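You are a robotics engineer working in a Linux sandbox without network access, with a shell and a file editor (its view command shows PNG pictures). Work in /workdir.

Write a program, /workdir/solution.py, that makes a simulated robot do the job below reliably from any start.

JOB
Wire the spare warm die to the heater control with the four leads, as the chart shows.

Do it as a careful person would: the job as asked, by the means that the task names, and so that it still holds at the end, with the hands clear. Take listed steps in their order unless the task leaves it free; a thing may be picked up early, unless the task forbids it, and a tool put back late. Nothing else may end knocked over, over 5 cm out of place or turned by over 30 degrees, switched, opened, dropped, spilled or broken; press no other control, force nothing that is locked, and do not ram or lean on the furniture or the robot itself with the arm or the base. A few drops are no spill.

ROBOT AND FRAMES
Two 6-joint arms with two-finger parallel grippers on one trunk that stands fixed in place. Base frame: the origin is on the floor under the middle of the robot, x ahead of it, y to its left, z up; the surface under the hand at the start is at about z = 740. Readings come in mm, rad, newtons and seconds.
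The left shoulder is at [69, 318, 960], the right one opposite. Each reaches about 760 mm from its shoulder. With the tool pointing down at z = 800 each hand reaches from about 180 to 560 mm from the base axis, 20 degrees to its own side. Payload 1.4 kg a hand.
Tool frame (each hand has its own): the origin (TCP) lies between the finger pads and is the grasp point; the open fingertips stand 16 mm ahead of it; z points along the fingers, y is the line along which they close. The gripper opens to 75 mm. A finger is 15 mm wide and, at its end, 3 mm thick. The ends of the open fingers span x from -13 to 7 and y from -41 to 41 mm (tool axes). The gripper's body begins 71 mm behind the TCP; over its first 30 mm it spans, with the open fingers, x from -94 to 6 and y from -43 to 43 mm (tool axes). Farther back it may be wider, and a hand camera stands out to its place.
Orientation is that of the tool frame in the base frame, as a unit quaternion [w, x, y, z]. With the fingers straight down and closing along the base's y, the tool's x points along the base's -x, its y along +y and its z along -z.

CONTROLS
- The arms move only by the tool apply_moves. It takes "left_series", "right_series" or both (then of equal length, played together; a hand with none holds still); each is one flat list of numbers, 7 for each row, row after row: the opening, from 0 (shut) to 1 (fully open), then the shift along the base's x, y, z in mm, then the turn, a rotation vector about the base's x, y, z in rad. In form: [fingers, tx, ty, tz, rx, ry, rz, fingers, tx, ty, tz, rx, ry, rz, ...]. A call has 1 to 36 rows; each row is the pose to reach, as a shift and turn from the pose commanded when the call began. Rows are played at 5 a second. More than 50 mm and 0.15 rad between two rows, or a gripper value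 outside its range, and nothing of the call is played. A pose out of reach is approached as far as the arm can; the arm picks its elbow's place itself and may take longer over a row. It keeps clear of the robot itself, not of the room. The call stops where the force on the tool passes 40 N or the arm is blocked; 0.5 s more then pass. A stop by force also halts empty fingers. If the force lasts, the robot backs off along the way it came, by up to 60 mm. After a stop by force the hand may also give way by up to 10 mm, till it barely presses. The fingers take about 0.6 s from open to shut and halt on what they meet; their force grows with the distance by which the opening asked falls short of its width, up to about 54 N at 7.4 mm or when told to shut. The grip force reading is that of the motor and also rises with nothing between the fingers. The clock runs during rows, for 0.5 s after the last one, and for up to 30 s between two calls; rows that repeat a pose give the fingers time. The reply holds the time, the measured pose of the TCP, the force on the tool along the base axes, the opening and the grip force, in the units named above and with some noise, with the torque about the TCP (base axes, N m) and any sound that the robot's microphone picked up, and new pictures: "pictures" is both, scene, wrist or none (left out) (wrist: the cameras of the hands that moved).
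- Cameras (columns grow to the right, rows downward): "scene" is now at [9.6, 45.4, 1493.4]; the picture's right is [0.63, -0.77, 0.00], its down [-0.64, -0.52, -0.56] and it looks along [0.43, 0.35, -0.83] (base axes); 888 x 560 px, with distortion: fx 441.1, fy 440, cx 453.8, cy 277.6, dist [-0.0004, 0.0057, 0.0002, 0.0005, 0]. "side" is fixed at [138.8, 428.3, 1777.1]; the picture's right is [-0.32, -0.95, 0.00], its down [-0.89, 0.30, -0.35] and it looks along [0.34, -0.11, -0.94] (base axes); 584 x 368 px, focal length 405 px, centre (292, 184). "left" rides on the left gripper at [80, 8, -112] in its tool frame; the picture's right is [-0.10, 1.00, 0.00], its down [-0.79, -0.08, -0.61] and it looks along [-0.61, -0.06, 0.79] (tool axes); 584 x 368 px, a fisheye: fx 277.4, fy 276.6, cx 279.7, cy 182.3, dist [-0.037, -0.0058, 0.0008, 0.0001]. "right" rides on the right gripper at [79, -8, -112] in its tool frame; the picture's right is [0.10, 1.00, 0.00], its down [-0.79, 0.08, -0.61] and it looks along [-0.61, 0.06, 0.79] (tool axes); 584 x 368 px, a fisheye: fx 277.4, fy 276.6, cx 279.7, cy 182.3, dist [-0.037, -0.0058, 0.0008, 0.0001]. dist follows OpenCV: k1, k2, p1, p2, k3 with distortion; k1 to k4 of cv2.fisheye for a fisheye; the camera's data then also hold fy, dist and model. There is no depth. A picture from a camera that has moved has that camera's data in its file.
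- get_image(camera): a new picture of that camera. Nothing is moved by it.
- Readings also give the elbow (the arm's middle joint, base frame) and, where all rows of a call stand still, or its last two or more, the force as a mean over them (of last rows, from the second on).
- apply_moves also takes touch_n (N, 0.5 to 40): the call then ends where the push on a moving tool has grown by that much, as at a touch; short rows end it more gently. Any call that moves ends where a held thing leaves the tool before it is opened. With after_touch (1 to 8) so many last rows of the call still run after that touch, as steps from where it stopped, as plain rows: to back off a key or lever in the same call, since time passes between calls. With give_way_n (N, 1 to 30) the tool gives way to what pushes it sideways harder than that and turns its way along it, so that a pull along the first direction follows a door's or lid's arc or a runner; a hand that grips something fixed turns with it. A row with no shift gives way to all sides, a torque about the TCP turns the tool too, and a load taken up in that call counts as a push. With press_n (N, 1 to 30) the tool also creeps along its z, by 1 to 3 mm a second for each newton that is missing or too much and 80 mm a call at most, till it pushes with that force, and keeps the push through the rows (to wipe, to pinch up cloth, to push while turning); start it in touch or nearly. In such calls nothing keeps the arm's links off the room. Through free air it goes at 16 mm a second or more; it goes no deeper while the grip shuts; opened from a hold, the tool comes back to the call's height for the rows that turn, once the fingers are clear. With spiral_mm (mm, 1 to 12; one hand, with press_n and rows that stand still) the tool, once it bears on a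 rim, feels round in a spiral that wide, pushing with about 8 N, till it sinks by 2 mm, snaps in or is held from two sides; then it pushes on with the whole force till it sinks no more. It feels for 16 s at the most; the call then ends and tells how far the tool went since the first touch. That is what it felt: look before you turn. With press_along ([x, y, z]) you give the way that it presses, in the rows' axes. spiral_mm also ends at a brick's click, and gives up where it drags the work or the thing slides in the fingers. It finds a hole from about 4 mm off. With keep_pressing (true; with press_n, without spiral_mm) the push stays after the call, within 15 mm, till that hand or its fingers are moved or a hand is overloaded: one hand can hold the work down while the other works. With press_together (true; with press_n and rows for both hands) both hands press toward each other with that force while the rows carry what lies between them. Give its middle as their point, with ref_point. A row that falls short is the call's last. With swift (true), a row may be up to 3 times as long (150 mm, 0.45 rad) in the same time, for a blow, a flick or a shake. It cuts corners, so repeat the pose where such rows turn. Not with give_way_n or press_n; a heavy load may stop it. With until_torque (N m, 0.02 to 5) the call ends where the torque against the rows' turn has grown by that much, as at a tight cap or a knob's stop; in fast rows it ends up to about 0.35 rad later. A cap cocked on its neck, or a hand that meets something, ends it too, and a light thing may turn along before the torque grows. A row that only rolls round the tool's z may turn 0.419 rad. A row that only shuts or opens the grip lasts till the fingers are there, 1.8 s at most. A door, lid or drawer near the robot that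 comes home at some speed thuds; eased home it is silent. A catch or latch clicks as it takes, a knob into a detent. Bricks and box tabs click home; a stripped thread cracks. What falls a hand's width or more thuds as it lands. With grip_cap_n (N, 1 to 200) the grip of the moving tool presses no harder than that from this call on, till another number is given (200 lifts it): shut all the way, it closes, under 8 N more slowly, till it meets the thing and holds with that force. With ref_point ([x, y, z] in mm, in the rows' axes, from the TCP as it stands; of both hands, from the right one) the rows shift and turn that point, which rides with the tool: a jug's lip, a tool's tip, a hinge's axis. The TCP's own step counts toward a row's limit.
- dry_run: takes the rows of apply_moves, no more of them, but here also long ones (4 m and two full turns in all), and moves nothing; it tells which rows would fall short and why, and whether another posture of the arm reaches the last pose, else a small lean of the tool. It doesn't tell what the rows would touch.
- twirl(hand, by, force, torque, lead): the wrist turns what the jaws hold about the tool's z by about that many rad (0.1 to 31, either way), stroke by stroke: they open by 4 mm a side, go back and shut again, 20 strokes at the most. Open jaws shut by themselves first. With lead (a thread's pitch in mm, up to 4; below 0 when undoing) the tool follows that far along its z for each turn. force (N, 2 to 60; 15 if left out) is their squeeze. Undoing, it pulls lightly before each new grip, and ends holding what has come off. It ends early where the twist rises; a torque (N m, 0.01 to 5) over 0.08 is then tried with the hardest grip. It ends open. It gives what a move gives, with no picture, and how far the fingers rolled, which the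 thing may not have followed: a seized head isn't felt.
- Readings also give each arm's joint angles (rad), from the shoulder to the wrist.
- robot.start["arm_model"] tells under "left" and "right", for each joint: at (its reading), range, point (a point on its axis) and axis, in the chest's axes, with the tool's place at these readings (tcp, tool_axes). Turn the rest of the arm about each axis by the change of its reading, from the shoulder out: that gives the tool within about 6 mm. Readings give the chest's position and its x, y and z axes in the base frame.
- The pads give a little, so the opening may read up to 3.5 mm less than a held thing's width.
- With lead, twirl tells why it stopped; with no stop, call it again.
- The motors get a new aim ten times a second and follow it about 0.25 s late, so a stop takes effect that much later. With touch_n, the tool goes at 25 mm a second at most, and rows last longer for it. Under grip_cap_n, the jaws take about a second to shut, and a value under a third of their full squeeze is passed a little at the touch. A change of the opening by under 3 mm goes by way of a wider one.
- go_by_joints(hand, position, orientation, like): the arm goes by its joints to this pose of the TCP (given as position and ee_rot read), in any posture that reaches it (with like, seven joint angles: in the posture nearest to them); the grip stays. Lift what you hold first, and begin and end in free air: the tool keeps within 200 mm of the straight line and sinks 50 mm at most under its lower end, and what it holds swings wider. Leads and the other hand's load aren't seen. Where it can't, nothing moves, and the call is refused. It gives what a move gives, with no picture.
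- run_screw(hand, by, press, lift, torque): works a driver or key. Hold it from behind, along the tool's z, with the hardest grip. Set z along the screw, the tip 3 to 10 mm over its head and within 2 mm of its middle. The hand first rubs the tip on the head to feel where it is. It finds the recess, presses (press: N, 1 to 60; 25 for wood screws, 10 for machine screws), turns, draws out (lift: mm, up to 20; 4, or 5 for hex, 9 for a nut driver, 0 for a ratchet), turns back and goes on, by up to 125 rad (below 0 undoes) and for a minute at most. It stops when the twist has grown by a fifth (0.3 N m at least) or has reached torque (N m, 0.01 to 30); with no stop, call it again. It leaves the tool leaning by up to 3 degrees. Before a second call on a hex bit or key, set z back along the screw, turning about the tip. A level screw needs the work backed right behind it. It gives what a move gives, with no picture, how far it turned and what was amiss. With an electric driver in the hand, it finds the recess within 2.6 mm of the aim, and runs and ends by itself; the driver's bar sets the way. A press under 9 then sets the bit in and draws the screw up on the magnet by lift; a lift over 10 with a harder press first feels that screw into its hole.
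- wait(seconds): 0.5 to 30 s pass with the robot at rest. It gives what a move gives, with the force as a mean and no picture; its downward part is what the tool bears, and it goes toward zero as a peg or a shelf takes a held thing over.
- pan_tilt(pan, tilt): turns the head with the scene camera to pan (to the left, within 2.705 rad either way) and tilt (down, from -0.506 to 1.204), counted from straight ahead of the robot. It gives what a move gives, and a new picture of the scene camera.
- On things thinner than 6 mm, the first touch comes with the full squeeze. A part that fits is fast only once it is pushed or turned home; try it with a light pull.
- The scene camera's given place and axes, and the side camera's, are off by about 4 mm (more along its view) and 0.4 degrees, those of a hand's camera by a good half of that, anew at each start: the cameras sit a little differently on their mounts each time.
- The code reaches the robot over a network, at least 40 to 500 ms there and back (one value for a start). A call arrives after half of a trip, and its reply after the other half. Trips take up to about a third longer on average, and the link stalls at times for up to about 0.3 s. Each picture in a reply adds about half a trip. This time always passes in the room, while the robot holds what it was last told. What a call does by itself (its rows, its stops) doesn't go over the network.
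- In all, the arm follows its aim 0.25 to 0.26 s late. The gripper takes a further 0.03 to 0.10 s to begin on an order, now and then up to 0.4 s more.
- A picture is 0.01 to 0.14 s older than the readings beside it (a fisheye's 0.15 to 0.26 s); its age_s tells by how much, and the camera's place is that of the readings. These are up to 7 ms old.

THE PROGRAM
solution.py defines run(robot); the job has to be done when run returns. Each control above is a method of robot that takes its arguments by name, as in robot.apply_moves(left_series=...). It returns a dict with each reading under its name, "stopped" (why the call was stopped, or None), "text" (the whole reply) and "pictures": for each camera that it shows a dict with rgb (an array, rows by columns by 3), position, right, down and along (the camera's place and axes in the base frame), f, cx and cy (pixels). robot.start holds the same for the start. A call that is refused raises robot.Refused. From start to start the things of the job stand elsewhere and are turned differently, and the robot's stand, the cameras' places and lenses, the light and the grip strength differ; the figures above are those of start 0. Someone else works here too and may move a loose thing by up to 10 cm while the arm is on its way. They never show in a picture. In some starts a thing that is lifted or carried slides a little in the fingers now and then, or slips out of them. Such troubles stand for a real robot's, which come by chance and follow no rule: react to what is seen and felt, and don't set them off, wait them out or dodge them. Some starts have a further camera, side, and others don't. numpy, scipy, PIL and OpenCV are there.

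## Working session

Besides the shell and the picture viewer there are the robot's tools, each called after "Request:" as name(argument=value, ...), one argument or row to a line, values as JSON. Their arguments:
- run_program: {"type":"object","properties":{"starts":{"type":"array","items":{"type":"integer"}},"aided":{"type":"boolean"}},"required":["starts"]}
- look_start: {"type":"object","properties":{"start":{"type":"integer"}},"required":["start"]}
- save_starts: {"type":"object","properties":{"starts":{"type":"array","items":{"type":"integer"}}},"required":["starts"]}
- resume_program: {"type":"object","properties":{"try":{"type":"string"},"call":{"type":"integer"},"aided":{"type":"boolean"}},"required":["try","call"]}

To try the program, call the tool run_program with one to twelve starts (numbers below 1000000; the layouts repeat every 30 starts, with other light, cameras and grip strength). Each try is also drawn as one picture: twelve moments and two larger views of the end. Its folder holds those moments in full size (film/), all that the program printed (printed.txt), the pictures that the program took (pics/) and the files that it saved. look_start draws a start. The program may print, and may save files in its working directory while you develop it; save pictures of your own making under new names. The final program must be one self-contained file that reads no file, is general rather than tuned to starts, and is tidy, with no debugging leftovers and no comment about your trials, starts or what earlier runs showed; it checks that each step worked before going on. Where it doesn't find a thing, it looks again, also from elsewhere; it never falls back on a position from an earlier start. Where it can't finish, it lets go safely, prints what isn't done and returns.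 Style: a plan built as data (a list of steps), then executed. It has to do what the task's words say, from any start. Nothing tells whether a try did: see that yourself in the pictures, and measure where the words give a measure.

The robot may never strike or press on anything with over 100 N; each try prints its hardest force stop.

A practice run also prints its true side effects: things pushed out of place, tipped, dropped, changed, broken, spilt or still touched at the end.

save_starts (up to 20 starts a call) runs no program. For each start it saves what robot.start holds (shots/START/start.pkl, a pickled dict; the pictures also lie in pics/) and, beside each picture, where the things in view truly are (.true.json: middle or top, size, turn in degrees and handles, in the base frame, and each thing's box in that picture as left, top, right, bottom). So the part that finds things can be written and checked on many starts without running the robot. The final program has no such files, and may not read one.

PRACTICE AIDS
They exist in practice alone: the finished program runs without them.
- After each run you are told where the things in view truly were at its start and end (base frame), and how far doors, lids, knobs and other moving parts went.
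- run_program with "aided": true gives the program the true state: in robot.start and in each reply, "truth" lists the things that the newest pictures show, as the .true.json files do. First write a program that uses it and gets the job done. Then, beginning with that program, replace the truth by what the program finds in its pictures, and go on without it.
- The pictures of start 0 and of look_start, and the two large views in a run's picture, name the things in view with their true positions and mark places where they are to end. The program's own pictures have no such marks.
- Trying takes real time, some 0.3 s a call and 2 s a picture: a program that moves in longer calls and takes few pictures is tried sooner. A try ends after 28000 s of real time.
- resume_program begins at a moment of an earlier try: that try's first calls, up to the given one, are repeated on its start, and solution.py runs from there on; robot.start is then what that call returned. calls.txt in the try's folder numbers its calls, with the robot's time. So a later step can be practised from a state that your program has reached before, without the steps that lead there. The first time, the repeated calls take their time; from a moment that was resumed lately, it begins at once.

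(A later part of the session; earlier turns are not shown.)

```bash
cd /workdir && cat src/a_core.py src/f_arm.py
```

```text
"""Wire the spare warm die to the heater control with four leads, as the chart shows.

Lengths are in mm, poses are 4 x 4 matrices. The rig's frame lies on the bench midway between
the two box fronts, x into the boxes, y to the left. A plug's frame lies in the middle of its
body, x along the pin.
"""
import collections
import functools
import itertools

import cv2
import numpy as np
from scipy import ndimage
from scipy.optimize import least_squares
from scipy.sparse.csgraph import dijkstra
from scipy.spatial.transform import Rotation

BENCH = 740.0
X, Y, Z = np.eye(3)
DEG = np.pi / 180

# The parts.
SOCKETS = {"H1": 191.3, "H2": 142.9, "T1": 94.6, "T2": 46.2, "A": -46.3, "B": -94.7, "C": -143.0, "D": -191.3}
SOCKET_HEIGHT = 45.0
BOX_SIZE = (92.0, 208.0)
BOX_MIDDLE = 118.5
BOX_HEIGHTS = {1: 101.0, -1: 83.0}  # the heater on the left, the die holder on the right
RIG_BOXES = [((0, 14, 0), (92, 223, 101)), ((0, -223, 0), (92, -14, 83)), ((25, -145, 0), (80, -90, 130)), ((-4, -252, 0), (96, 252, 6))]
BENCH_EDGE = -300.0
CHART_BOX = ((110, -330, 0), (450, 330, 330))
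BODY = np.array([14.0, 7.0, 7.0])
ROUNDING = 2.0
BOOT = 12.0
CABLE_RADIUS, CABLE_LENGTH = 2.5, 450.0
PIN = {"red": 10.0, "orange": 10.0, "green": 30.0, "blue": 30.0}
HUES = {"red": (-28, 13), "orange": (15, 68), "green": (85, 165), "blue": (188, 252)}
VIVID = {"red": 0.36, "orange": 0.36, "green": 0.2, "blue": 0.3}  # chroma over brightness that is surely a lead


# ---------------------------------------------------------------- geometry

def turn(vector):
    return cv2.Rodrigues(np.asarray(vector, float))[0]


def turn_vector(rotation):
    return cv2.Rodrigues(np.ascontiguousarray(rotation[:3, :3]))[0].ravel()


def pose(place=(0, 0, 0), rotation=np.eye(3)):
    out = np.eye(4)
    out[:3, :3], out[:3, 3] = rotation, place
    return out


def flat_pose(x, y, z, yaw):
    return pose((x, y, z), turn(Z * yaw))


def small_pose(step):
    return pose(step[:3], turn(step[3:6]))


def inverse(frame):
    return pose(-frame[:3, :3].T @ frame[:3, 3], frame[:3, :3].T)


def carry(frame, points):
    return np.asarray(points, float) @ frame[:3, :3].T + frame[:3, 3]


def shifted(frame, shift):
    return pose(frame[:3, 3] + shift, frame[:3, :3])


def difference(frame, other):
    """The shift and the turn that lead from other to frame."""
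    return frame[:3, 3] - other[:3, 3], turn_vector(frame[:3, :3] @ other[:3, :3].T)


def yaw_of(frame):
    return np.arctan2(frame[1, 0], frame[0, 0])


def spot(points):
    """Places on the bench as complex numbers."""
    return points[..., 0] + 1j * points[..., 1]


def wrap(angle):
    return (angle + np.pi) % (2 * np.pi) - np.pi


def ramp(value, low, high):
    return np.clip((value - low) / (high - low), 0, 1)


def blur(image, sigma):
    return cv2.GaussianBlur(image, (0, 0), sigma)


def sample(image, pixels):
    pixels = np.asarray(pixels, np.float32)
    return cv2.remap(image, pixels[..., 0], pixels[..., 1], cv2.INTER_LINEAR)


def likeness(image, look, noise=3.0):
    """Normalised correlation of look at each place in image; plain areas score low."""
    look = (look - look.mean()) / (look.std() * look.size)
    rows, cols = np.array(image.shape) - look.shape + 1
    mean, square = (cv2.blur(power, look.shape[::-1], anchor=(0, 0))[:rows, :cols] for power in (image, image * image))
    return cv2.matchTemplate(image, look, cv2.TM_CCORR) / np.sqrt(np.maximum(square - mean * mean, 0) + noise ** 2)


def robust_fit(residuals, spread, start=0.0):
    """Parameters that minimise residuals (in sigmas), held near zero by their prior spread."""
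    spread = np.asarray(spread, float)

    def cost(change):
        r = residuals(start + change * spread)
        return np.r_[np.sign(r) * np.sqrt(4 * np.log1p(r * r / 4)), start / spread + change]

    return start + least_squares(cost, np.zeros(len(spread)), method="lm", xtol=1e-5, ftol=1e-5).x * spread


class View:
    """A picture with its lens and the best known pose of its camera."""

    def __init__(self, picture):
        self.rgb = picture["rgb"]
        self.focal = np.array([picture["f"], picture.get("fy", picture["f"])])
        self.centre = np.array([picture["cx"], picture["cy"]])
        self.dist = np.array(picture.get("dist", np.zeros(5)), float)
        self.fisheye = picture.get("model") == "fisheye"
        axes = np.column_stack([picture[key] for key in ("right", "down", "along")])
        self.pose = pose(picture["position"], turn(turn_vector(axes)))
        self.grey = self.rgb.astype(np.float32).mean(axis=2)
        self._colour, self._paints = None, {}

    def project(self, points, camera=None):
        local = carry(inverse(self.pose if camera is None else camera), points)
        k = self.dist
        if self.fisheye:
            radius = np.maximum(np.hypot(local[..., 0], local[..., 1]), 1e-9)
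            angle = np.minimum(np.arctan2(radius, local[..., 2]), 1.7)
            a2 = angle * angle
            plane = local[..., :2] * (angle * (1 + a2 * (k[0] + a2 * (k[1] + a2 * (k[2] + a2 * k[3])))) / radius)[..., None]
        else:
            x, y = (np.clip(local[..., i] / np.maximum(local[..., 2], 1), -2, 2) for i in (0, 1))
            r2 = x * x + y * y
            gain = 1 + r2 * (k[0] + r2 * (k[1] + r2 * k[4]))
            plane = np.stack([x * gain + 2 * k[2] * x * y + k[3] * (r2 + 2 * x * x),
                              y * gain + 2 * k[3] * x * y + k[2] * (r2 + 2 * y * y)], axis=-1)
        return plane * self.focal + self.centre

    def colour(self):
        """Hue, chroma and brightness, with the colour cast taken out."""
        if self._colour is None:
            rgb = blur(self.rgb.astype(np.float32), 0.5)
            top, low = rgb.max(axis=2), rgb.min(axis=2)
            neutral = (top > 70) & (top < 245) & (top - low < 0.27 * top)
            cast = np.median(rgb[neutral] / top[neutral][:, None], axis=0) if neutral.sum() > 200 else np.ones(3)
            rgb = np.minimum(rgb * (cast.max() / cast), 255).astype(np.float32)
            a = rgb[..., 0] - (rgb[..., 1] + rgb[..., 2]) / 2
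            b = (rgb[..., 1] - rgb[..., 2]) * 0.866
            self._colour = np.arctan2(b, a) / DEG, np.hypot(a, b), rgb.max(axis=2)
        return self._colour

    def tint(self, colour):
        """Chroma where the hue is that of this lead, else zero."""
        hue, chroma, _ = self.colour()
        low, high = HUES[colour]
        off = np.abs((hue - (low + high) / 2 + 180) % 360 - 180)
        return (chroma * ramp((high - low) / 2 - off, -2, 3)).astype(np.float32)

    def paint(self, colour):
        """How surely (0 to 1) each pixel shows this lead."""
        if colour not in self._paints:
            share = self.tint(colour) / (np.minimum(self.colour()[2], 170) + 18)
            self._paints[colour] = ramp(share / VIVID[colour], 0.36, 1).astype(np.float32)
        return self._paints[colour]


# ---------------------------------------------------------------- moving

class Setback(Exception):
    """A step did not work out; the text says why."""


class Arm:
    """One arm, moved in true poses: the errors of its joints and camera mount are learnt from pictures."""

    # How far off they may be: the joints' zeros, the arm's foot, and the shift and turn of the camera's mount.
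    ERROR_SPREAD = np.r_[np.array([1, 0.7, 0.7, 2.5, 2.5, 3]) * DEG, 20, 20, 8, [2.5] * 3, [0.3 * DEG] * 3]

    def __init__(self, robot, side):
        self.robot, self.side = robot, side
        self.shoulder = np.array([60.0, 300.0 if side == "left" else -300.0, 960.0])
        self.errors, self.sightings = np.zeros(len(self.ERROR_SPREAD)), []
        self.take(robot.start)
        self.aim, self.opening, self.snapped = self.reading, min(self.width, FULL_OPENING), False

    def take(self, reply):
        w, *axis = reply[f"{self.side}_ee_rot"]
        self.reading = pose(reply[f"{self.side}_position"], Rotation.from_quat([*axis, w]).as_matrix())
        self.width = reply[f"{self.side}_grip_width"]

    def joints(self, tool):
        return solve_joints(self.shoulder, tool)

    def tool_at(self, joints):
        return chain(self.shoulder, joints)[-1]

    def swings(self, joints, point):
        """How a point of the tool moves as each joint turns."""
        frames = chain(self.shoulder, joints)
        axes = np.array([frame[:3, :3] @ axis for frame, (_, axis) in zip(frames, LINKS)])
        return np.cross(axes, carry(frames[-1], point) - [frame[:3, 3] for frame in frames[:-1]])

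    def joint_errors(self, joints, errors):
        return errors[:6] - JOINT_GIVE * HAND_WEIGHT * self.swings(joints, HAND_MIDDLE)[:, 2]

    def corrected(self, reading, errors):
        joints = self.joints(reading)
        tool = self.tool_at(joints + self.joint_errors(joints, errors)) @ inverse(self.tool_at(joints)) @ reading
        return shifted(tool, errors[6:9])

    def camera(self, view, errors):
        return self.corrected(view.reading, errors) @ view.mount @ small_pose(errors[9:])

    def learn(self, view, points, pixels):
        """Refit the errors to all landmarks seen so far."""
        self.sightings.append((view, points, pixels))

        def misses(errors):
            return np.concatenate([(seen.project(known, self.camera(seen, errors)) - found).ravel() for seen, known, found in self.sightings])

        for slack in (10, 1.5) if len(self.sightings) < 4 else (1.5,):
            self.errors = robust_fit(lambda errors: misses(errors) / slack, self.ERROR_SPREAD, self.errors)

    @property
    def tool(self):
        return self.corrected(self.reading, self.errors)

    def read_joints(self, tool):
        """The joints' readings at a true pose."""
        joints = self.joints(shifted(tool, -self.errors[6:9]))
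        return joints - self.joint_errors(joints, self.errors)

    def order(self, tool, force=(0, 0, 0), point=(0, 0, 0)):
        """The pose to command so that the soft arm gets to a true pose and pushes with force at a point of the tool."""
        joints = self.read_joints(tool)
        return self.tool_at(joints + self.swings(joints, point) @ force * (1 / JOINT_STIFFNESS + JOINT_GIVE))

    @property
    def loaded_tool(self):
        """The true pose while the arm pushes on something."""
        joints = self.joints(self.reading)
        give = JOINT_GIVE * JOINT_STIFFNESS * (joints - self.joints(self.aim))
        return self.corrected(self.tool_at(joints + give), self.errors)

    def play(self, orders, opening=None, step=35.0, hold=1, touching=False, look=False):
        """Go through commanded poses in short rows. Gives the last reply."""
        if opening is not None:
            self.opening = opening
        poses = [self.aim]
        for goal in orders:
            begin = poses[-1]
            shift, twist = difference(goal, begin)
            count = int(max(np.linalg.norm(shift) / step, np.linalg.norm(twist) / 0.11)) + 1
            poses += [pose(begin[:3, 3] + shift * k / count, turn(twist * k / count) @ begin[:3, :3]) for k in range(1, count + 1)]
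        poses = poses[1:] + poses[-1:] * (hold + look)
        while poses:
            batch, poses = poses[:20], poses[20:]
            options = {"pictures": "wrist"} if look and not poses else {}
            reply = self.robot.apply_moves(**self.series(batch), **options)
            self.take(reply)
            self.snapped |= "snap" in reply["text"]
            self.aim = batch[-1]
            if reply["stopped"] or "out of reach" in reply["text"] and not touching and np.linalg.norm(difference(self.aim, self.reading)[0]) > 8:
                self.aim = self.reading
                return reply
        if not touching:
            shift, twist = difference(self.reading, self.aim)
            self.aim = pose(self.aim[:3, 3] + 0.7 * shift, turn(0.7 * twist) @ self.aim[:3, :3])
        return reply

    def series(self, orders):
        """Commanded poses as the robot takes them."""
        rows = [np.zeros(7)]
        for goal in orders:
            shift, twist = difference(goal, self.aim)
            if twist @ rows[-1][4:] < -1:
                twist *= 1 - 2 * np.pi / np.linalg.norm(twist)
            rows.append(np.r_[self.opening / FULL_OPENING, shift, twist])
        return {f"{self.side}_series": np.ravel(rows[1:]).tolist()}

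    def can_follow(self, route):
        """Whether the robot's own body lets the hand go through these true poses."""
        orders = [self.order(tool) for tool in route[:-2:len(route) // 20 + 1] + route[-2:]]
        return "short" not in self.robot.dry_run(**self.series(orders))["text"]

    def view(self, reply=None):
        """What the hand's camera sees, from its true pose."""
        pictures = reply["pictures"] if reply and self.side in reply["pictures"] else self.robot.get_image(camera=self.side)["pictures"]
        view = View(pictures[self.side])
        view.reading, view.mount = self.reading, inverse(self.reading) @ view.pose
        view.pose = self.camera(view, self.errors)
        return view

    def sweep(self, begin, end):
        """Poses from about begin to about end, with all joints turning evenly and within their ranges."""
        first, last = (np.clip(self.read_joints(tool), *(JOINT_RANGES + (0.06, -0.06)).T) for tool in (begin, end))
        count = int(np.abs(last - first).max() / 0.1) + 2
        return [self.corrected(self.tool_at(joints), self.errors) for joints in np.linspace(first, last, count)]
```

```bash
cd /workdir && cat src/g_cell.py
```

```text
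# ---------------------------------------------------------------- planning

ROBOT_BOXES = [((-200, -415, 700), (152, 415, 868)), ((0, 240, 850), (120, 360, 1100)), ((0, -360, 850), (120, -240, 1100))]
# The hand's pitch, and how far a plug's middle lies ahead of the TCP, so that the hand stays above the boxes while the plug goes home.
HOLDS = [(37 * DEG, 10.0), (30 * DEG, 16.0)]
PLUG_OPENING, CABLE_OPENING = 25.0, 15.0
NO_LOAD = np.zeros((0, 3))
Approach = collections.namedtuple("Approach", "hold roll standoff")  # to a socket; the roll is about the plug's pin


def held_pose(hold):
    """A plug that is held in this way, in the tool's frame."""
    return inverse(tool_pose((-hold[1], 0, 12), 0, hold[0]))


class Grip:
    """A way to take a plug, or the cable, from the bench. The hand leans along the target's x."""

    def __init__(self, colour, target, on_plug=True, hold=HOLDS[0], roll=0.0, skew=0.0):
        self.colour, self.target, self.on_plug, self.hold, self.roll, self.skew = colour, target, on_plug, hold, roll, skew
        self.opening, self.radius = (PLUG_OPENING + 22 * abs(skew), BODY[2]) if on_plug else (CABLE_OPENING, CABLE_RADIUS)
        self.backward = False  # whether a plug's pin points against the target's x

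    def tool(self, lift=0.0):
        """The hand's pose with the fingertips this far above the bench."""
        (pitch, ahead), axes = self.hold, self.target[:3, :3] @ turn(Z * self.skew)
        tool = tool_pose(self.target[:3, 3] - ahead * axes[:, 0], yaw_of(axes), pitch, self.roll)
        up = axes @ turn(X * self.roll) @ Z
        lowest = carry(tool, hand_points(round(self.opening))[:4])[:, 2].min()
        return shifted(tool, up * (self.target[2, 3] - self.radius - lowest) / up[2] + Z * lift)

    def moved(self, place, yaw):
        """The same hold, upright, at another place on the bench."""
        return Grip(self.colour, lying(place, yaw, self.radius), self.on_plug, self.hold)


def lying(place, yaw, radius):
    return flat_pose(place.real, place.imag, BENCH + radius, yaw)


def length_of(path):
    return np.abs(np.diff(path)).sum()


def drag(path, places, turns):
    """Where the far end of a stiff cable gets to, and its heading, when the near end is taken to places and turned."""
    run = np.r_[0, np.cumsum(np.abs(np.diff(path)))]
    nodes = np.interp(np.linspace(0, run[-1], int(run[-1] / 25) + 2), run, path)
    links = np.diff(nodes)
    bends = np.r_[0, np.angle(links[1:] / links[:-1])]
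    points = np.tile(nodes[:, None], len(places))
    for share in np.linspace(0, 1, 17)[1:]:
        points[0], heading = nodes[0] + share * (places - nodes[0]), np.angle(links[0]) + share * turns
        for k, (link, bend) in enumerate(zip(links, bends)):
            free = wrap(np.angle(points[k + 1] - points[k]) - heading)
            heading = heading + np.clip(free, min(bend, 0) - 9 * DEG, max(bend, 0) + 9 * DEG)
            points[k + 1] = points[k] + abs(link) * np.exp(1j * heading)
    return points, heading


class Planner:
    """What is known of the bench, and the choice of grips and routes."""

    FIELD = np.arange(-400, 301, 20.0), np.arange(-640, 641, 40.0), np.arange(0, 360, 30) * DEG  # in the rig's frame

    def __init__(self, arm, rig, wiring):
        self.arm, self.rig, self.wiring = arm, rig, wiring
        self.leads, self.approaches, self.seated, self.failures, self.awkwardness = {}, {}, set(), [], None

    def rig_clearance(self, points):
        plugs = [((-50, SOCKETS[name] - 9, 30), (0, SOCKETS[name] + 9, SOCKET_HEIGHT + 9)) for name in self.seated]
        return box_distance(carry(inverse(self.rig), points), RIG_BOXES + [CHART_BOX] + plugs).min()

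    def body_clearance(self, tool, points):
        """The distance of points of the tool from the robot's body: as the robot reckons it, and in truth."""
        return min(box_distance(carry(self.arm.order(tool), points), ROBOT_BOXES).min(),
                   box_distance(carry(tool, points) - self.arm.errors[6:9], ROBOT_BOXES).min() + 12)

    def clearance(self, tool, opening, load=NO_LOAD):
        """The least distance of the hand, and of points that it carries, from the rig, the chart and the robot."""
        points = np.vstack([hand_points(round(opening)), load])
        return min(self.rig_clearance(carry(tool, points)), self.body_clearance(tool, points) + 3)

    def room(self, tool):
        return joint_room(self.arm.read_joints(tool))

    def routes(self, goal, opening, load, height):
        """Ways from the hand's pose to above goal: up and across, the lowest of the safe ones first."""
        arm, tight = self.arm, []
        for lift, back in itertools.product((0, 30, 70, 120, 180), (0, 35)):
            first, last = (shifted(end, Z * max(0, BENCH + height + lift - end[2, 3])) for end in (arm.tool, goal))
            last = shifted(last, -back * self.rig[:3, 0])
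            swept = arm.sweep(first, last)
            straight = [pose(place, tool[:3, :3]) for place, tool in zip(np.linspace(first[:3, 3], last[:3, 3], len(swept)), swept)]
            for route in (straight, swept):
                margin = min(min(self.clearance(tool, opening, load), tool[2, 3] - BENCH - height + 35, 500 * self.room(tool) - 5) for tool in route[1:])
                if margin >= 15:
                    yield route
                else:
                    tight.append((lift / 100 - margin, route))
        debug("tight route", -min(item[0] for item in tight))  #D
        yield from (route for _, route in sorted(tight, key=lambda item: item[0])[:3])

    def route(self, goal, opening, load, height):
        """The first such way that the robot's own body allows, and goal."""
        refused = []
        for route in itertools.islice(self.routes(goal, opening, load, height), 8):
            if self.arm.can_follow(route):
                return route + [goal]
            debug("route refused")  #D
            refused.append(route)
        return refused[0] + [goal]

    def looking_poses(self, count):
        """Easy poses, as unlike each other as may be, from which the hand's camera sees the sockets."""
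        sockets, tools = carry(self.rig, [(0, y, SOCKET_HEIGHT) for y in SOCKETS.values()]), []
        for x, y, z, yaw, pitch, roll in itertools.product((-120, -80, -170), (-60, 20, -140, 100, -220), (120, 80),
                                                           (0, 35, -35, 70, -70), (35, 15), (0, 20, -20)):
            tool = self.rig @ tool_pose((x, y, z), yaw * DEG, pitch * DEG, roll * DEG)
            rays = sockets - carry(tool, CAMERA_PLACE)
            ranges = np.linalg.norm(rays, axis=1)
            seen = (rays @ tool[:3, :3] @ CAMERA_AXIS > 0.75 * ranges) & (rays @ self.rig[:3, 0] > 0.55 * ranges) & (ranges < 330)
            if seen.sum() >= 3 and self.room(tool) > 0.15 and self.clearance(tool, 20) > 30:
                tools.append(tool)
        joints = np.array([self.arm.joints(tool) for tool in tools]) * (1.5, 1.5, 1.5, 1, 1, 0.5)
        chosen = [0]
        while len(chosen) < min(count, len(tools)):
            chosen.append(np.linalg.norm(joints[:, None] - joints[chosen], axis=2).min(axis=1).argmax())
        return [tools[index] for index in chosen[:1] + sorted(chosen[1:], key=lambda index: joints[index, 0] - 3 * joints[index, 5])]

    def best_approach(self, colour, socket):
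        """The way of holding a plug that leaves the hand most room, from before the socket to home."""
        options, points = [], hand_points(14)
        for hold, roll, spare in itertools.product(HOLDS, np.arange(-35, 36, 5) * DEG, (12, 8)):
            far, home = (socket_pose(self.rig, socket, gap, roll) @ inverse(held_pose(hold)) for gap in (PIN[colour] + spare, 0))
            cost = (abs(roll) + 0.4 * (hold != HOLDS[0]) + (12 - spare) / 20 + max(0, 0.3 - min(self.room(far), self.room(home))) * 6
                    + max(0, 12 - self.body_clearance(far, points)) / 9)
            options.append((cost, Approach(hold, roll, PIN[colour] + spare)))
        debug("approach", socket, round(min(options)[0], 2), round(min(options)[1].hold[1]), round(min(options)[1].roll / DEG), min(options)[1].standoff)  #D
        return min(options)[1]

    # ------------------------------------------------------------ grips

    def strain(self, grip, clearance=8.0):
        """What speaks against a grip for the arm's sake: zero where it is easy, infinite where it cannot be done."""
        tool = grip.tool()
        room = self.room(tool)
        if room < 0.08 or self.room(shifted(tool, Z * 50)) < 0.08:
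            return np.inf
        free = self.clearance(tool, grip.opening)
        return np.inf if free < clearance else ramp(room, 0.25, 0.08) / 2 + ramp(free, 22, 8)

    def leeway(self, grip, with_pin=False):
        """The distance of other leads from where the fingers come down, and from a plug's pin."""
        zones = [((-13, -grip.opening / 2 - 3, -99), (13, grip.opening / 2 + 3, 99))]
        zones += [((BODY[0], -3, -99), (BODY[0] + PIN[grip.colour] + 3, 3, 99))] * with_pin
        least = 50.0
        for colour, lead in self.leads.items():
            local = (lead.outline - spot(grip.target[:3, 3])) * np.exp(-1j * yaw_of(grip.target))
            gaps = box_distance(np.column_stack([local.real, local.imag, 0 * local.real]), zones) - lead.radii
            least = gaps[(colour != grip.colour) | (np.abs(local.imag) > 7 + 0.5 * np.abs(local.real))].min(initial=least)
        return least

    def failed_at(self, grip):
        return sum(colour == grip.colour and on_plug == grip.on_plug and abs(place - spot(grip.target[:3, 3])) < 15
                   for colour, on_plug, place in self.failures)

    def plug_moves(self, colour):
        """Each grip from which a loose plug can go straight into a socket, and that socket; the best first."""
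        lead, moves = self.leads[colour], []
        for plug in lead.plugs:
            to_left = ((spot(plug[:3, 3]) - lead.outline.mean()) * np.exp(-1j * yaw_of(self.rig))).imag
            socket = max(set(self.wiring[colour]) - self.seated, key=lambda name: SOCKETS[name] * to_left)
            grip = Grip(colour, plug, hold=self.approaches[socket].hold)
            moves.append((self.strain(grip) + self.failed_at(grip) + np.interp(self.leeway(grip, True), (-1, 0, 6), (2, 0.9, 0)), grip, socket))
        return [(grip, socket) for cost, grip, socket in sorted(moves, key=lambda item: item[0]) if cost < 2]

    def awkward(self, places, yaws):
        """About zero where a plug is easy to take, and growing with the way to such a pose."""
        xs, ys, turns = self.FIELD
        if self.awkwardness is None:
            easy = np.array([[[-250 < x < -70 and self.strain(Grip("", self.rig @ flat_pose(x, y, BODY[2], yaw))) < 0.4
                               for yaw in turns] for y in ys] for x in xs])
            way = ndimage.distance_transform_edt(~np.tile(easy, 3), sampling=(20, 40, 30))
            self.awkwardness = ndimage.gaussian_filter(np.minimum(way, 1) + way / 120, (0.9, 0.5, 0.8), mode="nearest")
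        local = (places - spot(self.rig[:3, 3])) * np.exp(-1j * yaw_of(self.rig))
        cells = [(local.real - xs[0]) / 20, (local.imag - ys[0]) / 40, len(turns) * (1 + (yaws - yaw_of(self.rig)) / (2 * np.pi) % 1)]
        return ndimage.map_coordinates(self.awkwardness, cells, order=1, mode="nearest")

    def crowded(self, colour, places, yaws):
        """About one where a plug would lie on another lead, and zero where it is well clear."""
        others = np.concatenate([lead.outline for name, lead in self.leads.items() if name != colour] + [[np.inf]])
        return sum(ramp(np.abs((places + ahead * np.exp(1j * yaws))[:, None] - others).min(axis=1), 45, 12) for ahead in (-10, 20)) / 2

    def anchors(self, colour):
        """Where the cable leaves the seated plugs of a lead."""
        return [spot(carry(socket_pose(self.rig, name), -X * (BODY[0] + BOOT))) for name in self.wiring[colour] if name in self.seated]

    def destinations(self, colour, slack):
        """Places in front of the boxes to which a point of a lead can be taken, slack being its way to a seated end."""
        places = spot(carry(self.rig, [(x, y, 0) for x in range(-250, -80, 20) for y in range(-420, 421, 35)]))
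        for anchor in self.anchors(colour):
            places = places[np.abs(places - anchor) < slack]
        return places

    def plug_rest(self, grip, held_at):
        """A grip that lays a held plug down where it is easy to take again."""
        places, yaws = (axis.ravel() for axis in np.meshgrid(self.destinations(grip.colour, CABLE_LENGTH - 80), yaw_of(self.rig) + self.FIELD[2]))
        costs = 2 * self.awkward(places, yaws) + self.crowded(grip.colour, places, yaws) + np.abs(places - spot(held_at[:3, 3])) / 500
        best = np.argmin(costs + np.abs(wrap(yaws - yaw_of(held_at))) / 3)
        return grip.moved(places[best], yaws[best])

    def loose_ends(self, colour):
        """For each loose end: its plug, if seen, and from each point of the cable the path to where that plug is."""
        lead, ends = self.leads[colour], []
        boots = [spot(carry(plug, -X * (BODY[0] + BOOT))) for plug in lead.plugs]
        for plug, boot in zip(lead.plugs, boots):
            ends.append((plug, [np.r_[path, spot(plug[:3, 3])] for path in lead.trace(boot)]))
        known = boots + self.anchors(colour)
        if len(known) < 2 and len(lead.spots) > 1:
            origin = known[0] if known else max(lead.trace(lead.spots[0]), key=length_of)[0]
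            longest = max(lead.trace(origin), key=lambda path: length_of(path) * (np.abs(np.diff(path[:-1])).max(initial=0) < 70))
            way = longest[0] - longest[min(3, len(longest) - 1)]
            beyond = longest[0] + way / max(abs(way), 1) * (np.clip(CABLE_LENGTH - length_of(longest), 0, 450 if known else 60) + BOOT + BODY[0])
            ends.append((None, [np.r_[path, beyond] for path in lead.trace(longest[0] + 0.1 * way)]))
        return ends

    def relay_grips(self, colour, plug, paths):
        """The best grips by which to move a loose end: each with its cost and its path to that end."""
        holds = [(False, along, path) for along, path in zip(self.leads[colour].cable[:, 2], paths)
                 if length_of(path) > BOOT + BODY[0] + 14 and all(abs(path[0] - anchor) > 130 for anchor in self.anchors(colour))]
        if plug is not None:
            holds.append((True, yaw_of(plug), spot(carry(plug, [0 * X, X]))))
        found = []
        for (on_plug, along, path), backward in itertools.product(holds, (False, True)):
            target = lying(path[0], along + np.pi * backward, BODY[2] if on_plug else CABLE_RADIUS)
            grips = [Grip(colour, target, on_plug, (pitch * DEG, (0.27 if on_plug else 0.2) * pitch), roll * DEG)
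                     for pitch in (15, 0, 35) for roll in (0, -8, 8, -15, 15, -23, 23)]
            costs = [self.strain(grip) + 1.2 * abs(grip.roll) + 6 * grip.roll ** 2 * (not on_plug) + abs(grip.hold[0] - 15 * DEG) / 3 for grip in grips]
            grip = grips[np.argmin(costs)]
            grip.backward = backward
            cost = min(costs) + np.interp(self.leeway(grip), (-1, 0, 8), (4, 1, 0)) + 1.5 * self.failed_at(grip)
            if cost < np.inf:
                found.append((cost + length_of(path) / 160 + np.abs(np.diff(path[:-1])).max(initial=9) / 60, grip, path))
        return sorted(found, key=lambda item: item[0])

    def best_move(self, grip, path):
        """Where to take a gripped lead so that its plug comes to lie well: the cost, and the grip there."""
        slack = CABLE_LENGTH + BOOT + BODY[0] - length_of(path) - 45
        places, turns = (axis.ravel() for axis in np.meshgrid(self.destinations(grip.colour, slack), np.arange(-125, 126, 25) * DEG))
        points, headings = drag(path, places, turns)
        local = (points - spot(self.rig[:3, 3])) * np.exp(-1j * yaw_of(self.rig))
        costs = (2.5 * self.awkward(points[-1], headings) + 1.5 * self.crowded(grip.colour, points[-1], headings)
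                 + ((local.real > -15) & (np.abs(local.imag) < 260) | (local.real < BENCH_EDGE + 30)).any(axis=0)
                 + np.abs(places - path[0]) / 400 + np.abs(turns) / 4
                 + 2 * ((np.abs(places - path[0]) < 25) & (np.abs(turns) < 30 * DEG)))
        joints = self.arm.read_joints(grip.tool())
        for index in np.argsort(costs)[:400]:
            there = grip.moved(places[index], yaw_of(grip.target) + turns[index])
            change = self.arm.read_joints(there.tool()) - joints
            if abs(change[0] - change[5] - turns[index]) < np.pi / 2 and self.strain(there, 15) < 1:
                there.expected = points[-1, index], headings[index]  #D
                return costs[index], there
        return np.inf, None

    def relay(self, colour, ends):
        """The grips, before and after, that best bring one of these ends to hand; None if there are none."""
        options = []
        for plug, paths in ends:
            taken = []
            for cost, grip, path in self.relay_grips(colour, plug, paths):
                if len(taken) < 8 and all(abs(path[0] - place) > 25 or abs(wrap(yaw_of(grip.target) - yaw)) > 2 for place, yaw in taken):
                    taken.append((path[0], yaw_of(grip.target)))
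                    more, there = self.best_move(grip, path)
                    if there:
                        grip.info = round(cost, 2), round(more, 2), round(length_of(path))  #D
                        options.append((cost + more, grip, there))
        return min(options, key=lambda item: item[0])[1:] if options else None

    def next_move(self, colour):
        """A grip on a plug and its socket, or some grip and where to take it; None if nothing can be done."""
        ends = self.loose_ends(colour)
        buried = [end for end in ends if end[1] and carry(inverse(self.rig), (end[1][0][-1].real, end[1][0][-1].imag, 0))[0] > 40]
        move = self.relay(colour, buried) if buried and len(ends) > 1 else None
        return move or next(iter(self.plug_moves(colour)), None) or self.relay(colour, ends)
```

```bash
cd /workdir && cat src/h_skills.py src/i_run.py
```

```text
# ---------------------------------------------------------------- the work

# Poses in the rig's frame from which the hand looks for a lead: x, y, z, then yaw, pitch and roll in degrees.
SEARCH_STANDS = [(-150, 0, 200, 90, 0, 0), (-150, 0, 200, -90, 0, 0), (-130, 250, 200, 70, 0, 0), (-130, -200, 200, -70, 0, 0),
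                 (20, 0, 220, 90, 0, 0), (20, 0, 220, -90, 0, 0)]
HEAD_TURNS = [(0, 0.95), (0.1, 1.1), (-0.25, 0.9), (0.3, 0.85), (-0.1, 0.7)]  # pan away from the boxes, and tilt
PIN_OFFSETS = [(0, 0), (0, 2.5), (0, -2.5), (2.5, 0), (-2.5, 0)]  # aside and up, for one try after another
HOME_GAP = 5.0


class Job:
    """The robot's skills. Each checks its result and raises Setback if it did not work."""

    def __init__(self, robot):
        self.robot = robot
        self.arms = [Arm(robot, side) for side in ("left", "right")]
        self.arm = self.rig = self.wiring = self.plan = self.holding = None
        self.unsure, self.fresh = set(), False

    # ------------------------------------------------------------ moving

    @staticmethod
    def rest_pose(arm):
        return arm.tool_at(np.array([1.8 * np.sign(arm.shoulder[1]), 0.2, 1.45, 1.35, 0, 0]))

    def stand(self, x, y, z, *angles):
        """A looking pose; None if the hand cannot stand there."""
        tool = self.rig @ tool_pose((x, y, z), *np.multiply(angles, DEG))
        return tool if self.plan.room(tool) > 0.1 and self.plan.clearance(tool, 20) > 30 else None

    def travel(self, goal, load=NO_LOAD, height=95.0, opening=None, look=False):
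        arm, self.fresh = self.arm, False
        route = self.plan.route(goal, max(arm.width, opening or 0), load, height)
        reply = arm.play([arm.order(tool) for tool in route], opening, look=look)
        if reply["stopped"] or np.linalg.norm(arm.tool[:3, 3] - goal[:3, 3]) > 15:
            raise Setback("the arm did not get where it was sent")
        return reply

    def clear_view(self):
        for arm in self.arms:
            raised = shifted(arm.tool, Z * max(0, BENCH + 250 - arm.tool[2, 3]))
            if arm.play([arm.order(tool) for tool in arm.sweep(raised, self.rest_pose(arm))], opening=20)["stopped"]:
                raise Setback(f"the {arm.side} arm was stopped on its way aside")

    def park(self):
        if np.linalg.norm(self.arm.tool[:3, 3] - self.rest_pose(self.arm)[:3, 3]) > 20:
            self.travel(self.rest_pose(self.arm), height=130)

    # ------------------------------------------------------------ looking

    def head_view(self, pan, tilt):
        return View(self.robot.pan_tilt(pan=float(pan), tilt=float(tilt))["pictures"]["scene"])

    def bench_view(self, pan=0.0, tilt=0.95):
        return self.head_view(np.angle(spot(carry(self.rig, -60 * X))) + pan, tilt)

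    def find_boxes(self):
        for pan, tilt in [(0.5, 0.95), (0, 0.95), (-0.5, 0.95), (0.9, 1.05), (0.3, 0.7)]:
            self.rig, match = find_rig(self.head_view(pan, tilt), 550 * np.array([np.cos(pan), np.sin(pan), 0]))
            if match > 0.5:
                debug("rig", self.rig[:2, 3], yaw_of(self.rig) / DEG, match)  #D
                self.arm = self.arms[int(self.rig[1, 3] < 0)]
                return
        raise Setback("the heater control and the die holder were not found")

    def read_wiring(self):
        for pan, tilt in HEAD_TURNS:
            self.wiring = read_chart(self.bench_view(pan, tilt))
            if self.wiring:
                debug("chart", pan, tilt, self.wiring)  #D
                self.plan = Planner(self.arm, self.rig, self.wiring)
                return
        raise Setback("the chart could not be read")

    def calibrate(self):
        """Look at the fronts from several poses to learn the arm's errors."""
        arm = self.arm
        for tool in self.plan.looking_poses(11):
            view = arm.view(self.travel(tool, height=110, look=True))
            known = len(arm.sightings) > 2
            match = match_fronts(view, self.rig, arm.tool[:3, 3], (6, 2 * DEG) if known else (15, 4 * DEG), 16 if known else 36)
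            debug("  calib", _local(self, tool), match and (len(match[1]), round(np.abs(view.project(match[1]) - match[2]).mean(), 1)))  #D
            if match:
                arm.learn(view, *match[1:])
        debug("errors", arm.errors[:6] / DEG, arm.errors[6:12], arm.errors[12:] / DEG)  #D
        if len(arm.sightings) < 4:
            raise Setback("the hand's camera did not find the sockets")
        self.plan.approaches = {socket: self.plan.best_approach(colour, socket) for colour in self.wiring for socket in self.wiring[colour]}

    def sight_fronts(self, reply):
        """The hand's picture, and the rig's frame as it shows there."""
        view = self.arm.view(reply)
        match = match_fronts(view, self.rig, self.arm.tool[:3, 3], (3, 0.15 * DEG), 10)
        if not match:
            raise Setback("the hand's camera did not find the sockets")
        return view, view.pose @ inverse(match[0]) @ self.rig

    def see_leads(self, view):
        self.plan.leads = find_leads(view, self.rig, {colour: 2 - self.ends_in(colour) for colour in self.wiring})

    def survey(self, pan=0.0, tilt=0.95):
        """Find the leads, and note the sockets that do not look as they should."""
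        self.park()
        view = self.bench_view(pan, tilt)
        self.see_leads(view)
        self.fresh = True
        SPY.note("survey", (self.rig, self.arm.errors, set(self.plan.seated), list(self.plan.failures), self.wiring))  #D
        debug("survey", {colour: (len(lead.plugs), len(lead.cable)) for colour, lead in self.plan.leads.items()})  #D
        for colour, sockets in self.wiring.items():
            for socket in self.plan.seated.intersection(sockets):
                gap = find_gap(view, self.rig, socket, colour)
                if gap is None or gap > HOME_GAP + 2:
                    self.unsure.add(socket)

    def search(self, colour):
        """Look for a lead from other places, until something can be done with it."""
        for pan, tilt in HEAD_TURNS[1:3]:
            self.survey(pan, tilt)
            move = self.plan.next_move(colour)
            if move:
                return move
        for stand in SEARCH_STANDS:
            tool = self.stand(*stand)
            if tool is not None:
                self.see_leads(self.arm.view(self.travel(tool, look=True)))
                move = self.plan.next_move(colour)
                if move:
                    return move
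        raise Setback(f"no part of the {colour} lead was found within reach")

    def find_target(self, view, grip, reach):
        """Move the grip's target to where this picture shows it."""
        place, yaw, found = grip.target[:3, 3], yaw_of(grip.target), None
        if grip.on_plug:
            flip = np.pi * grip.backward
            plug, score = search_plug(view, grip.colour, place, reach, yaw + flip + np.arange(-30, 31, 10) * DEG)
            plug, share = fit_plug(view, grip.colour, plug, np.r_[6, 3, 3, 1.5 * DEG, 1.5 * DEG, 6 * DEG])
            debug("     plug seen", plug[:3, 3] - place, round(wrap(yaw_of(plug) + flip - yaw) / DEG), round(score, 2), round(share, 2))  #D
            if score > 0.55 and share > 0.4:
                found = flat_pose(*plug[:3, 3], yaw_of(plug) + flip)
        else:
            paint, points = bench_map(view, view.paint(grip.colour), CABLE_RADIUS, place, (reach + 12, reach + 12), 1, yaw)
            cable = cable_points(paint, points, 1, 3)
            if len(cable):
                x, y, along = cable[np.abs(spot(cable) - spot(place)).argmin()]
                debug("     cable seen", np.r_[x, y] - place[:2], round(wrap(2 * (along - yaw)) / 2 / DEG))  #D
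                if np.cos(2 * (along - yaw)) > 0:
                    found = flat_pose(x, y, place[2], yaw + wrap(2 * (along - yaw)) / 2)
        if found is None:
            raise Setback(f"the {grip.colour} lead is not where it was")
        grip.target = found
        if self.plan.clearance(grip.tool(), grip.opening) < 3 or self.plan.room(grip.tool()) < 0.03:
            raise Setback(f"there is no room for the hand at the {grip.colour} lead")

    # ------------------------------------------------------------ picking up and laying down

    def shut(self, grip, look=False):
        arm = self.arm
        self.holding = grip
        reply = arm.play([arm.aim], opening=0, hold=4, touching=True, look=look)
        debug("     shut", arm.width)  #D
        self.check_hold()
        return reply

    def check_hold(self):
        low, high = (11.5, 15.5 + 12 * abs(self.holding.roll)) if self.holding.on_plug else (1.2, 5.5)
        if not low < self.arm.width < high:
            raise Setback(f"the {self.holding.colour} lead is not properly in the fingers")

    def release(self, way):
        """Open the fingers and draw them away."""
        arm = self.arm
        arm.play([arm.aim], opening=max(self.holding.opening, arm.width + 8), hold=2, touching=True)
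        self.holding = None
        return arm.play([arm.order(shifted(arm.tool, way))], step=15)

    def take(self, grip, look=False):
        """Close the fingers on the grip's target. Gives the last reply."""
        arm = self.arm
        self.find_target(arm.view(self.travel(grip.tool(45), opening=grip.opening, look=True)), grip, 20)
        self.find_target(arm.view(arm.play([arm.order(grip.tool(lift)) for lift in (35, 19)], step=15, look=True)), grip, 8)
        arm.play([arm.order(grip.tool(17 if grip.on_plug else 9))], step=15)
        arm.play([arm.order(grip.tool(3)), arm.order(grip.tool(), -Z * (2.5 + 6 * abs(grip.roll)))], step=8, touching=True)
        debug("     down", grip.target[:3, :3].T @ (arm.loaded_tool[:3, 3] - grip.tool()[:3, 3]))  #D
        return self.shut(grip, look)

    def lay(self, there):
        self.travel(there.tool(12), height=50)
        self.check_hold()
        self.arm.play([self.arm.order(there.tool(3))], step=8, touching=True)
        self.release(30 * Z)

    def let_go(self):
        """Lay down whatever is in the fingers."""
        grip, arm = self.holding, self.arm
        if grip is None:
            return
        try:
            if grip.on_plug and not grip.backward and arm.width > 8 and arm.tool[2, 3] > BENCH + 35:
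                self.lay(self.plan.plug_rest(grip, arm.tool @ held_pose(grip.hold)))
        except Setback as setback:
            print("Setback:", setback)
        if self.holding:
            low = shifted(arm.tool, Z * min(0, BENCH + 22 - arm.tool[2, 3]))
            if arm.width > 1 and self.plan.clearance(low, grip.opening) > 5:
                arm.play([arm.order(low)], step=15, touching=True)
            self.release(-30 * arm.tool[:3, 2])

    # ------------------------------------------------------------ plugging in

    def refit(self, view, grip, held):
        """The plug's pose in the fingers, changed only if the picture shows that it has slid."""
        colour, guess = grip.colour, self.arm.tool @ held
        seen, share = fit_plug(view, colour, guess, np.r_[4, 1.5, 4, DEG, 6 * DEG, DEG], (8, 5, 3, 2, 1.5))
        moved = np.abs(view.project(carry(seen, CORNERS)) - view.project(carry(guess, CORNERS))).max()
        slide = inverse(guess) @ seen
        debug("     refit", slide[:3, 3], turn_vector(slide) / DEG, round(share, 2), round(moved, 1))  #D
        if share > 0.3 and moved < 2.5:
            return held
        shift, twist = difference(held @ slide, held_pose(grip.hold))
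        if share < 0.5 or np.linalg.norm(shift) > 7 or np.linalg.norm(twist) > 5 * DEG:
            raise Setback(f"the {colour} plug has slid in the fingers")
        return held @ slide

    def push_home(self, colour, home, held):
        """Push the held plug along its pin to the pose home, ever harder where it sticks. Tells whether it is fast."""
        arm, force = self.arm, 0.0

        def gap():
            return -carry(inverse(home) @ arm.loaded_tool @ held, np.zeros(3))[0]

        def push(to_gap, newtons):
            goal = home @ pose(-X * to_gap) @ inverse(held)
            arm.play([arm.order(goal, home[:3, 0] * newtons, held[:3, 3])], step=9, touching=True)
            debug("      push", newtons, carry(inverse(home) @ arm.loaded_tool @ held, np.zeros(3)), true_plug(colour, arm.tool[:3, 3]))  #D
            self.check_hold()

        arm.snapped = False
        for _ in range(40):
            before = gap()
            limit = 22 if before < PIN[colour] - 4 else 16 if before < 15 else 8
            if arm.snapped or force > limit:
                break
            push(max(before - 4, -2), force)
            force = max(0, force + (3 if before - gap() < 1.5 else -2 if before - gap() > 5 else 0))
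        if arm.snapped:
            push(gap() - 3, min(force + 2, 15))
        push(gap() + 2 * arm.snapped, 0)
        if arm.snapped or gap() < HOME_GAP - 2:
            return True
        force = 0.0
        while gap() < PIN[colour] + 6:
            before = gap()
            push(before + 6, -force)
            force = force + 3 if gap() - before < 1.5 else force / 2
            if force > 16:
                self.release(-35 * arm.tool[:3, 2])
                raise Setback(f"the {colour} plug sticks in its socket")
        push(gap() + 3, 0)
        return False

    def plug_in(self, grip, socket):
        """Take a plug from the bench and seat it."""
        arm, colour = self.arm, grip.colour
        hold, roll, standoff = self.plan.approaches[socket]
        view, meant = arm.view(self.take(grip, look=True)), held_pose(hold)
        guess = arm.tool @ pose(carry(inverse(arm.loaded_tool), grip.target[:3, 3]) * (1, 0, 1), meant[:3, :3])
        plug, share = fit_plug(view, colour, guess, np.r_[1.5, 2, 1.5, 0.5 * DEG, 0.7 * DEG, 0.5 * DEG])
        held = inverse(arm.tool) @ plug
        debug("     held", (inverse(meant) @ held)[:3, 3], round(share, 2), "roll", round(roll / DEG))  #D
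        if share < 0.35 or np.linalg.norm(held[:3, 3] - meant[:3, 3]) > 8:
            raise Setback(f"the {colour} plug does not sit well in the fingers")
        load = carry(held, np.outer((-BODY[0] - BOOT, BODY[0], BODY[0] + PIN[colour]), X) - BODY[2] * Z)
        reply = self.travel(socket_pose(self.rig, socket, standoff, roll) @ inverse(held), load, height=75, look=True)
        for offset in PIN_OFFSETS:
            self.check_hold()
            view, rig = self.sight_fronts(reply)
            reply, held = None, self.refit(view, grip, held)
            home = shifted(socket_pose(rig, socket, 0, roll), rig[:3, 1:3] @ offset)
            for gap in ((standoff + PIN[colour] + 4) / 2, PIN[colour] + 4):
                arm.play([arm.order(home @ pose(-X * gap) @ inverse(held))], step=15)
            self.unsure.add(socket)
            fast = self.push_home(colour, home, held)
            self.unsure.discard(socket)
            if fast:
                self.plan.seated.add(socket)
                self.release(-35 * arm.tool[:3, 2])
                return
        raise Setback(f"the {colour} plug did not go into {socket}")

    def inspect(self, colour, socket):
        """Look at a doubtful socket from near, and push a plug home that is only partly in."""
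        arm = self.arm
        was_seated = socket in self.plan.seated
        self.plan.seated.discard(socket)
        hold, roll, _ = self.plan.approaches[socket]
        held = held_pose(hold)

        def hand(rig, gap, back):
            return socket_pose(rig, socket, gap, roll) @ inverse(held) @ pose(-Z * back)

        view, rig = self.sight_fronts(self.travel(hand(self.rig, 5, 50), opening=PLUG_OPENING, look=True))
        gap = find_gap(view, rig, socket, colour)
        if gap is not None and not (was_seated and gap < HOME_GAP):
            for back in (35, 22, 0):
                arm.play([arm.order(hand(rig, max(gap, 0), back))], step=10)
            self.shut(Grip(colour, socket_pose(rig, socket, gap), hold=hold))
            if self.push_home(colour, socket_pose(rig, socket, 0, roll), held):
                self.release(-35 * arm.tool[:3, 2])
            else:
                gap = None
                self.let_go()
        self.unsure.discard(socket)
        if gap is not None:
            self.plan.seated.add(socket)

    def advance(self, colour):
        """Do the next thing that this lead needs."""
        doubtful = sorted(self.unsure.intersection(self.wiring[colour]))
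        if doubtful:
            return self.inspect(colour, doubtful[0])
        grip, goal = self.plan.next_move(colour) or self.search(colour)
        describe(self, grip, goal)  #D
        self.plan.failures.append((colour, grip.on_plug, spot(grip.target[:3, 3])))
        if goal in SOCKETS:
            return self.plug_in(grip, goal)
        self.take(grip)
        self.lay(goal)

    def ends_in(self, colour):
        return len(self.plan.seated.intersection(self.wiring[colour]) - self.unsure)

    def connect(self, colour, ends):
        """Work on a lead until so many of its ends are seen to be seated."""
        for attempt in range(9, -1, -1):
            try:
                if not self.fresh:
                    self.survey()
                if self.ends_in(colour) >= ends:
                    return
                if attempt:
                    self.advance(colour)
            except Setback as setback:
                print("Setback:", setback)
                self.let_go()
                self.fresh = False
        raise Setback(f"the {colour} lead is not plugged in")


# ---------------------------------------------------------------- the plan

def wiring_steps(job):
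    """Both ends of each lead, beginning with the lead that lies nearest to the boxes."""

    def nearness(colour):
        places = (job.plan.leads[colour].outline - spot(job.rig[:3, 3])) * np.exp(-1j * yaw_of(job.rig))
        return places.real.mean() if len(places) else np.inf

    return [(f"plug in end {ends} of the {colour} lead", job.connect, (colour, ends))
            for colour in sorted(job.wiring, key=nearness, reverse=True) for ends in (1, 2)]


def execute(steps):
    """Do the steps in their order. Gives those that failed."""
    failed = []
    for title, action, arguments in steps:
        debug("==", title)  #D
        try:
            action(*arguments)
        except Setback as setback:
            print(f"Could not {title}: {setback}")
            failed.append(title)
    return failed


def run(robot):
    job = Job(robot)
    preparation = [("move the arms out of the view", job.clear_view, ()), ("find the boxes", job.find_boxes, ()),
                   ("read the chart", job.read_wiring, ()), ("calibrate the hand", job.calibrate, ()), ("find the leads", job.survey, ())]
    for step in preparation:
        if execute([step]) and execute([step]):
            print("Not done: no lead is plugged in.")
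            return
    plan = wiring_steps(job)
    for _ in range(3):
        execute(plan)
        if all(job.ends_in(colour) == 2 for colour in job.wiring):
            break
    execute([("let go", job.let_go, ()), ("take the hand away", job.park, ())])
    missing = [f"{colour} in {socket}" for colour, sockets in job.wiring.items() for socket in sockets
               if socket not in job.plan.seated - job.unsure]
    print("Not done: " + ", ".join(missing) if missing else "All four leads are plugged in as the chart shows.")
```

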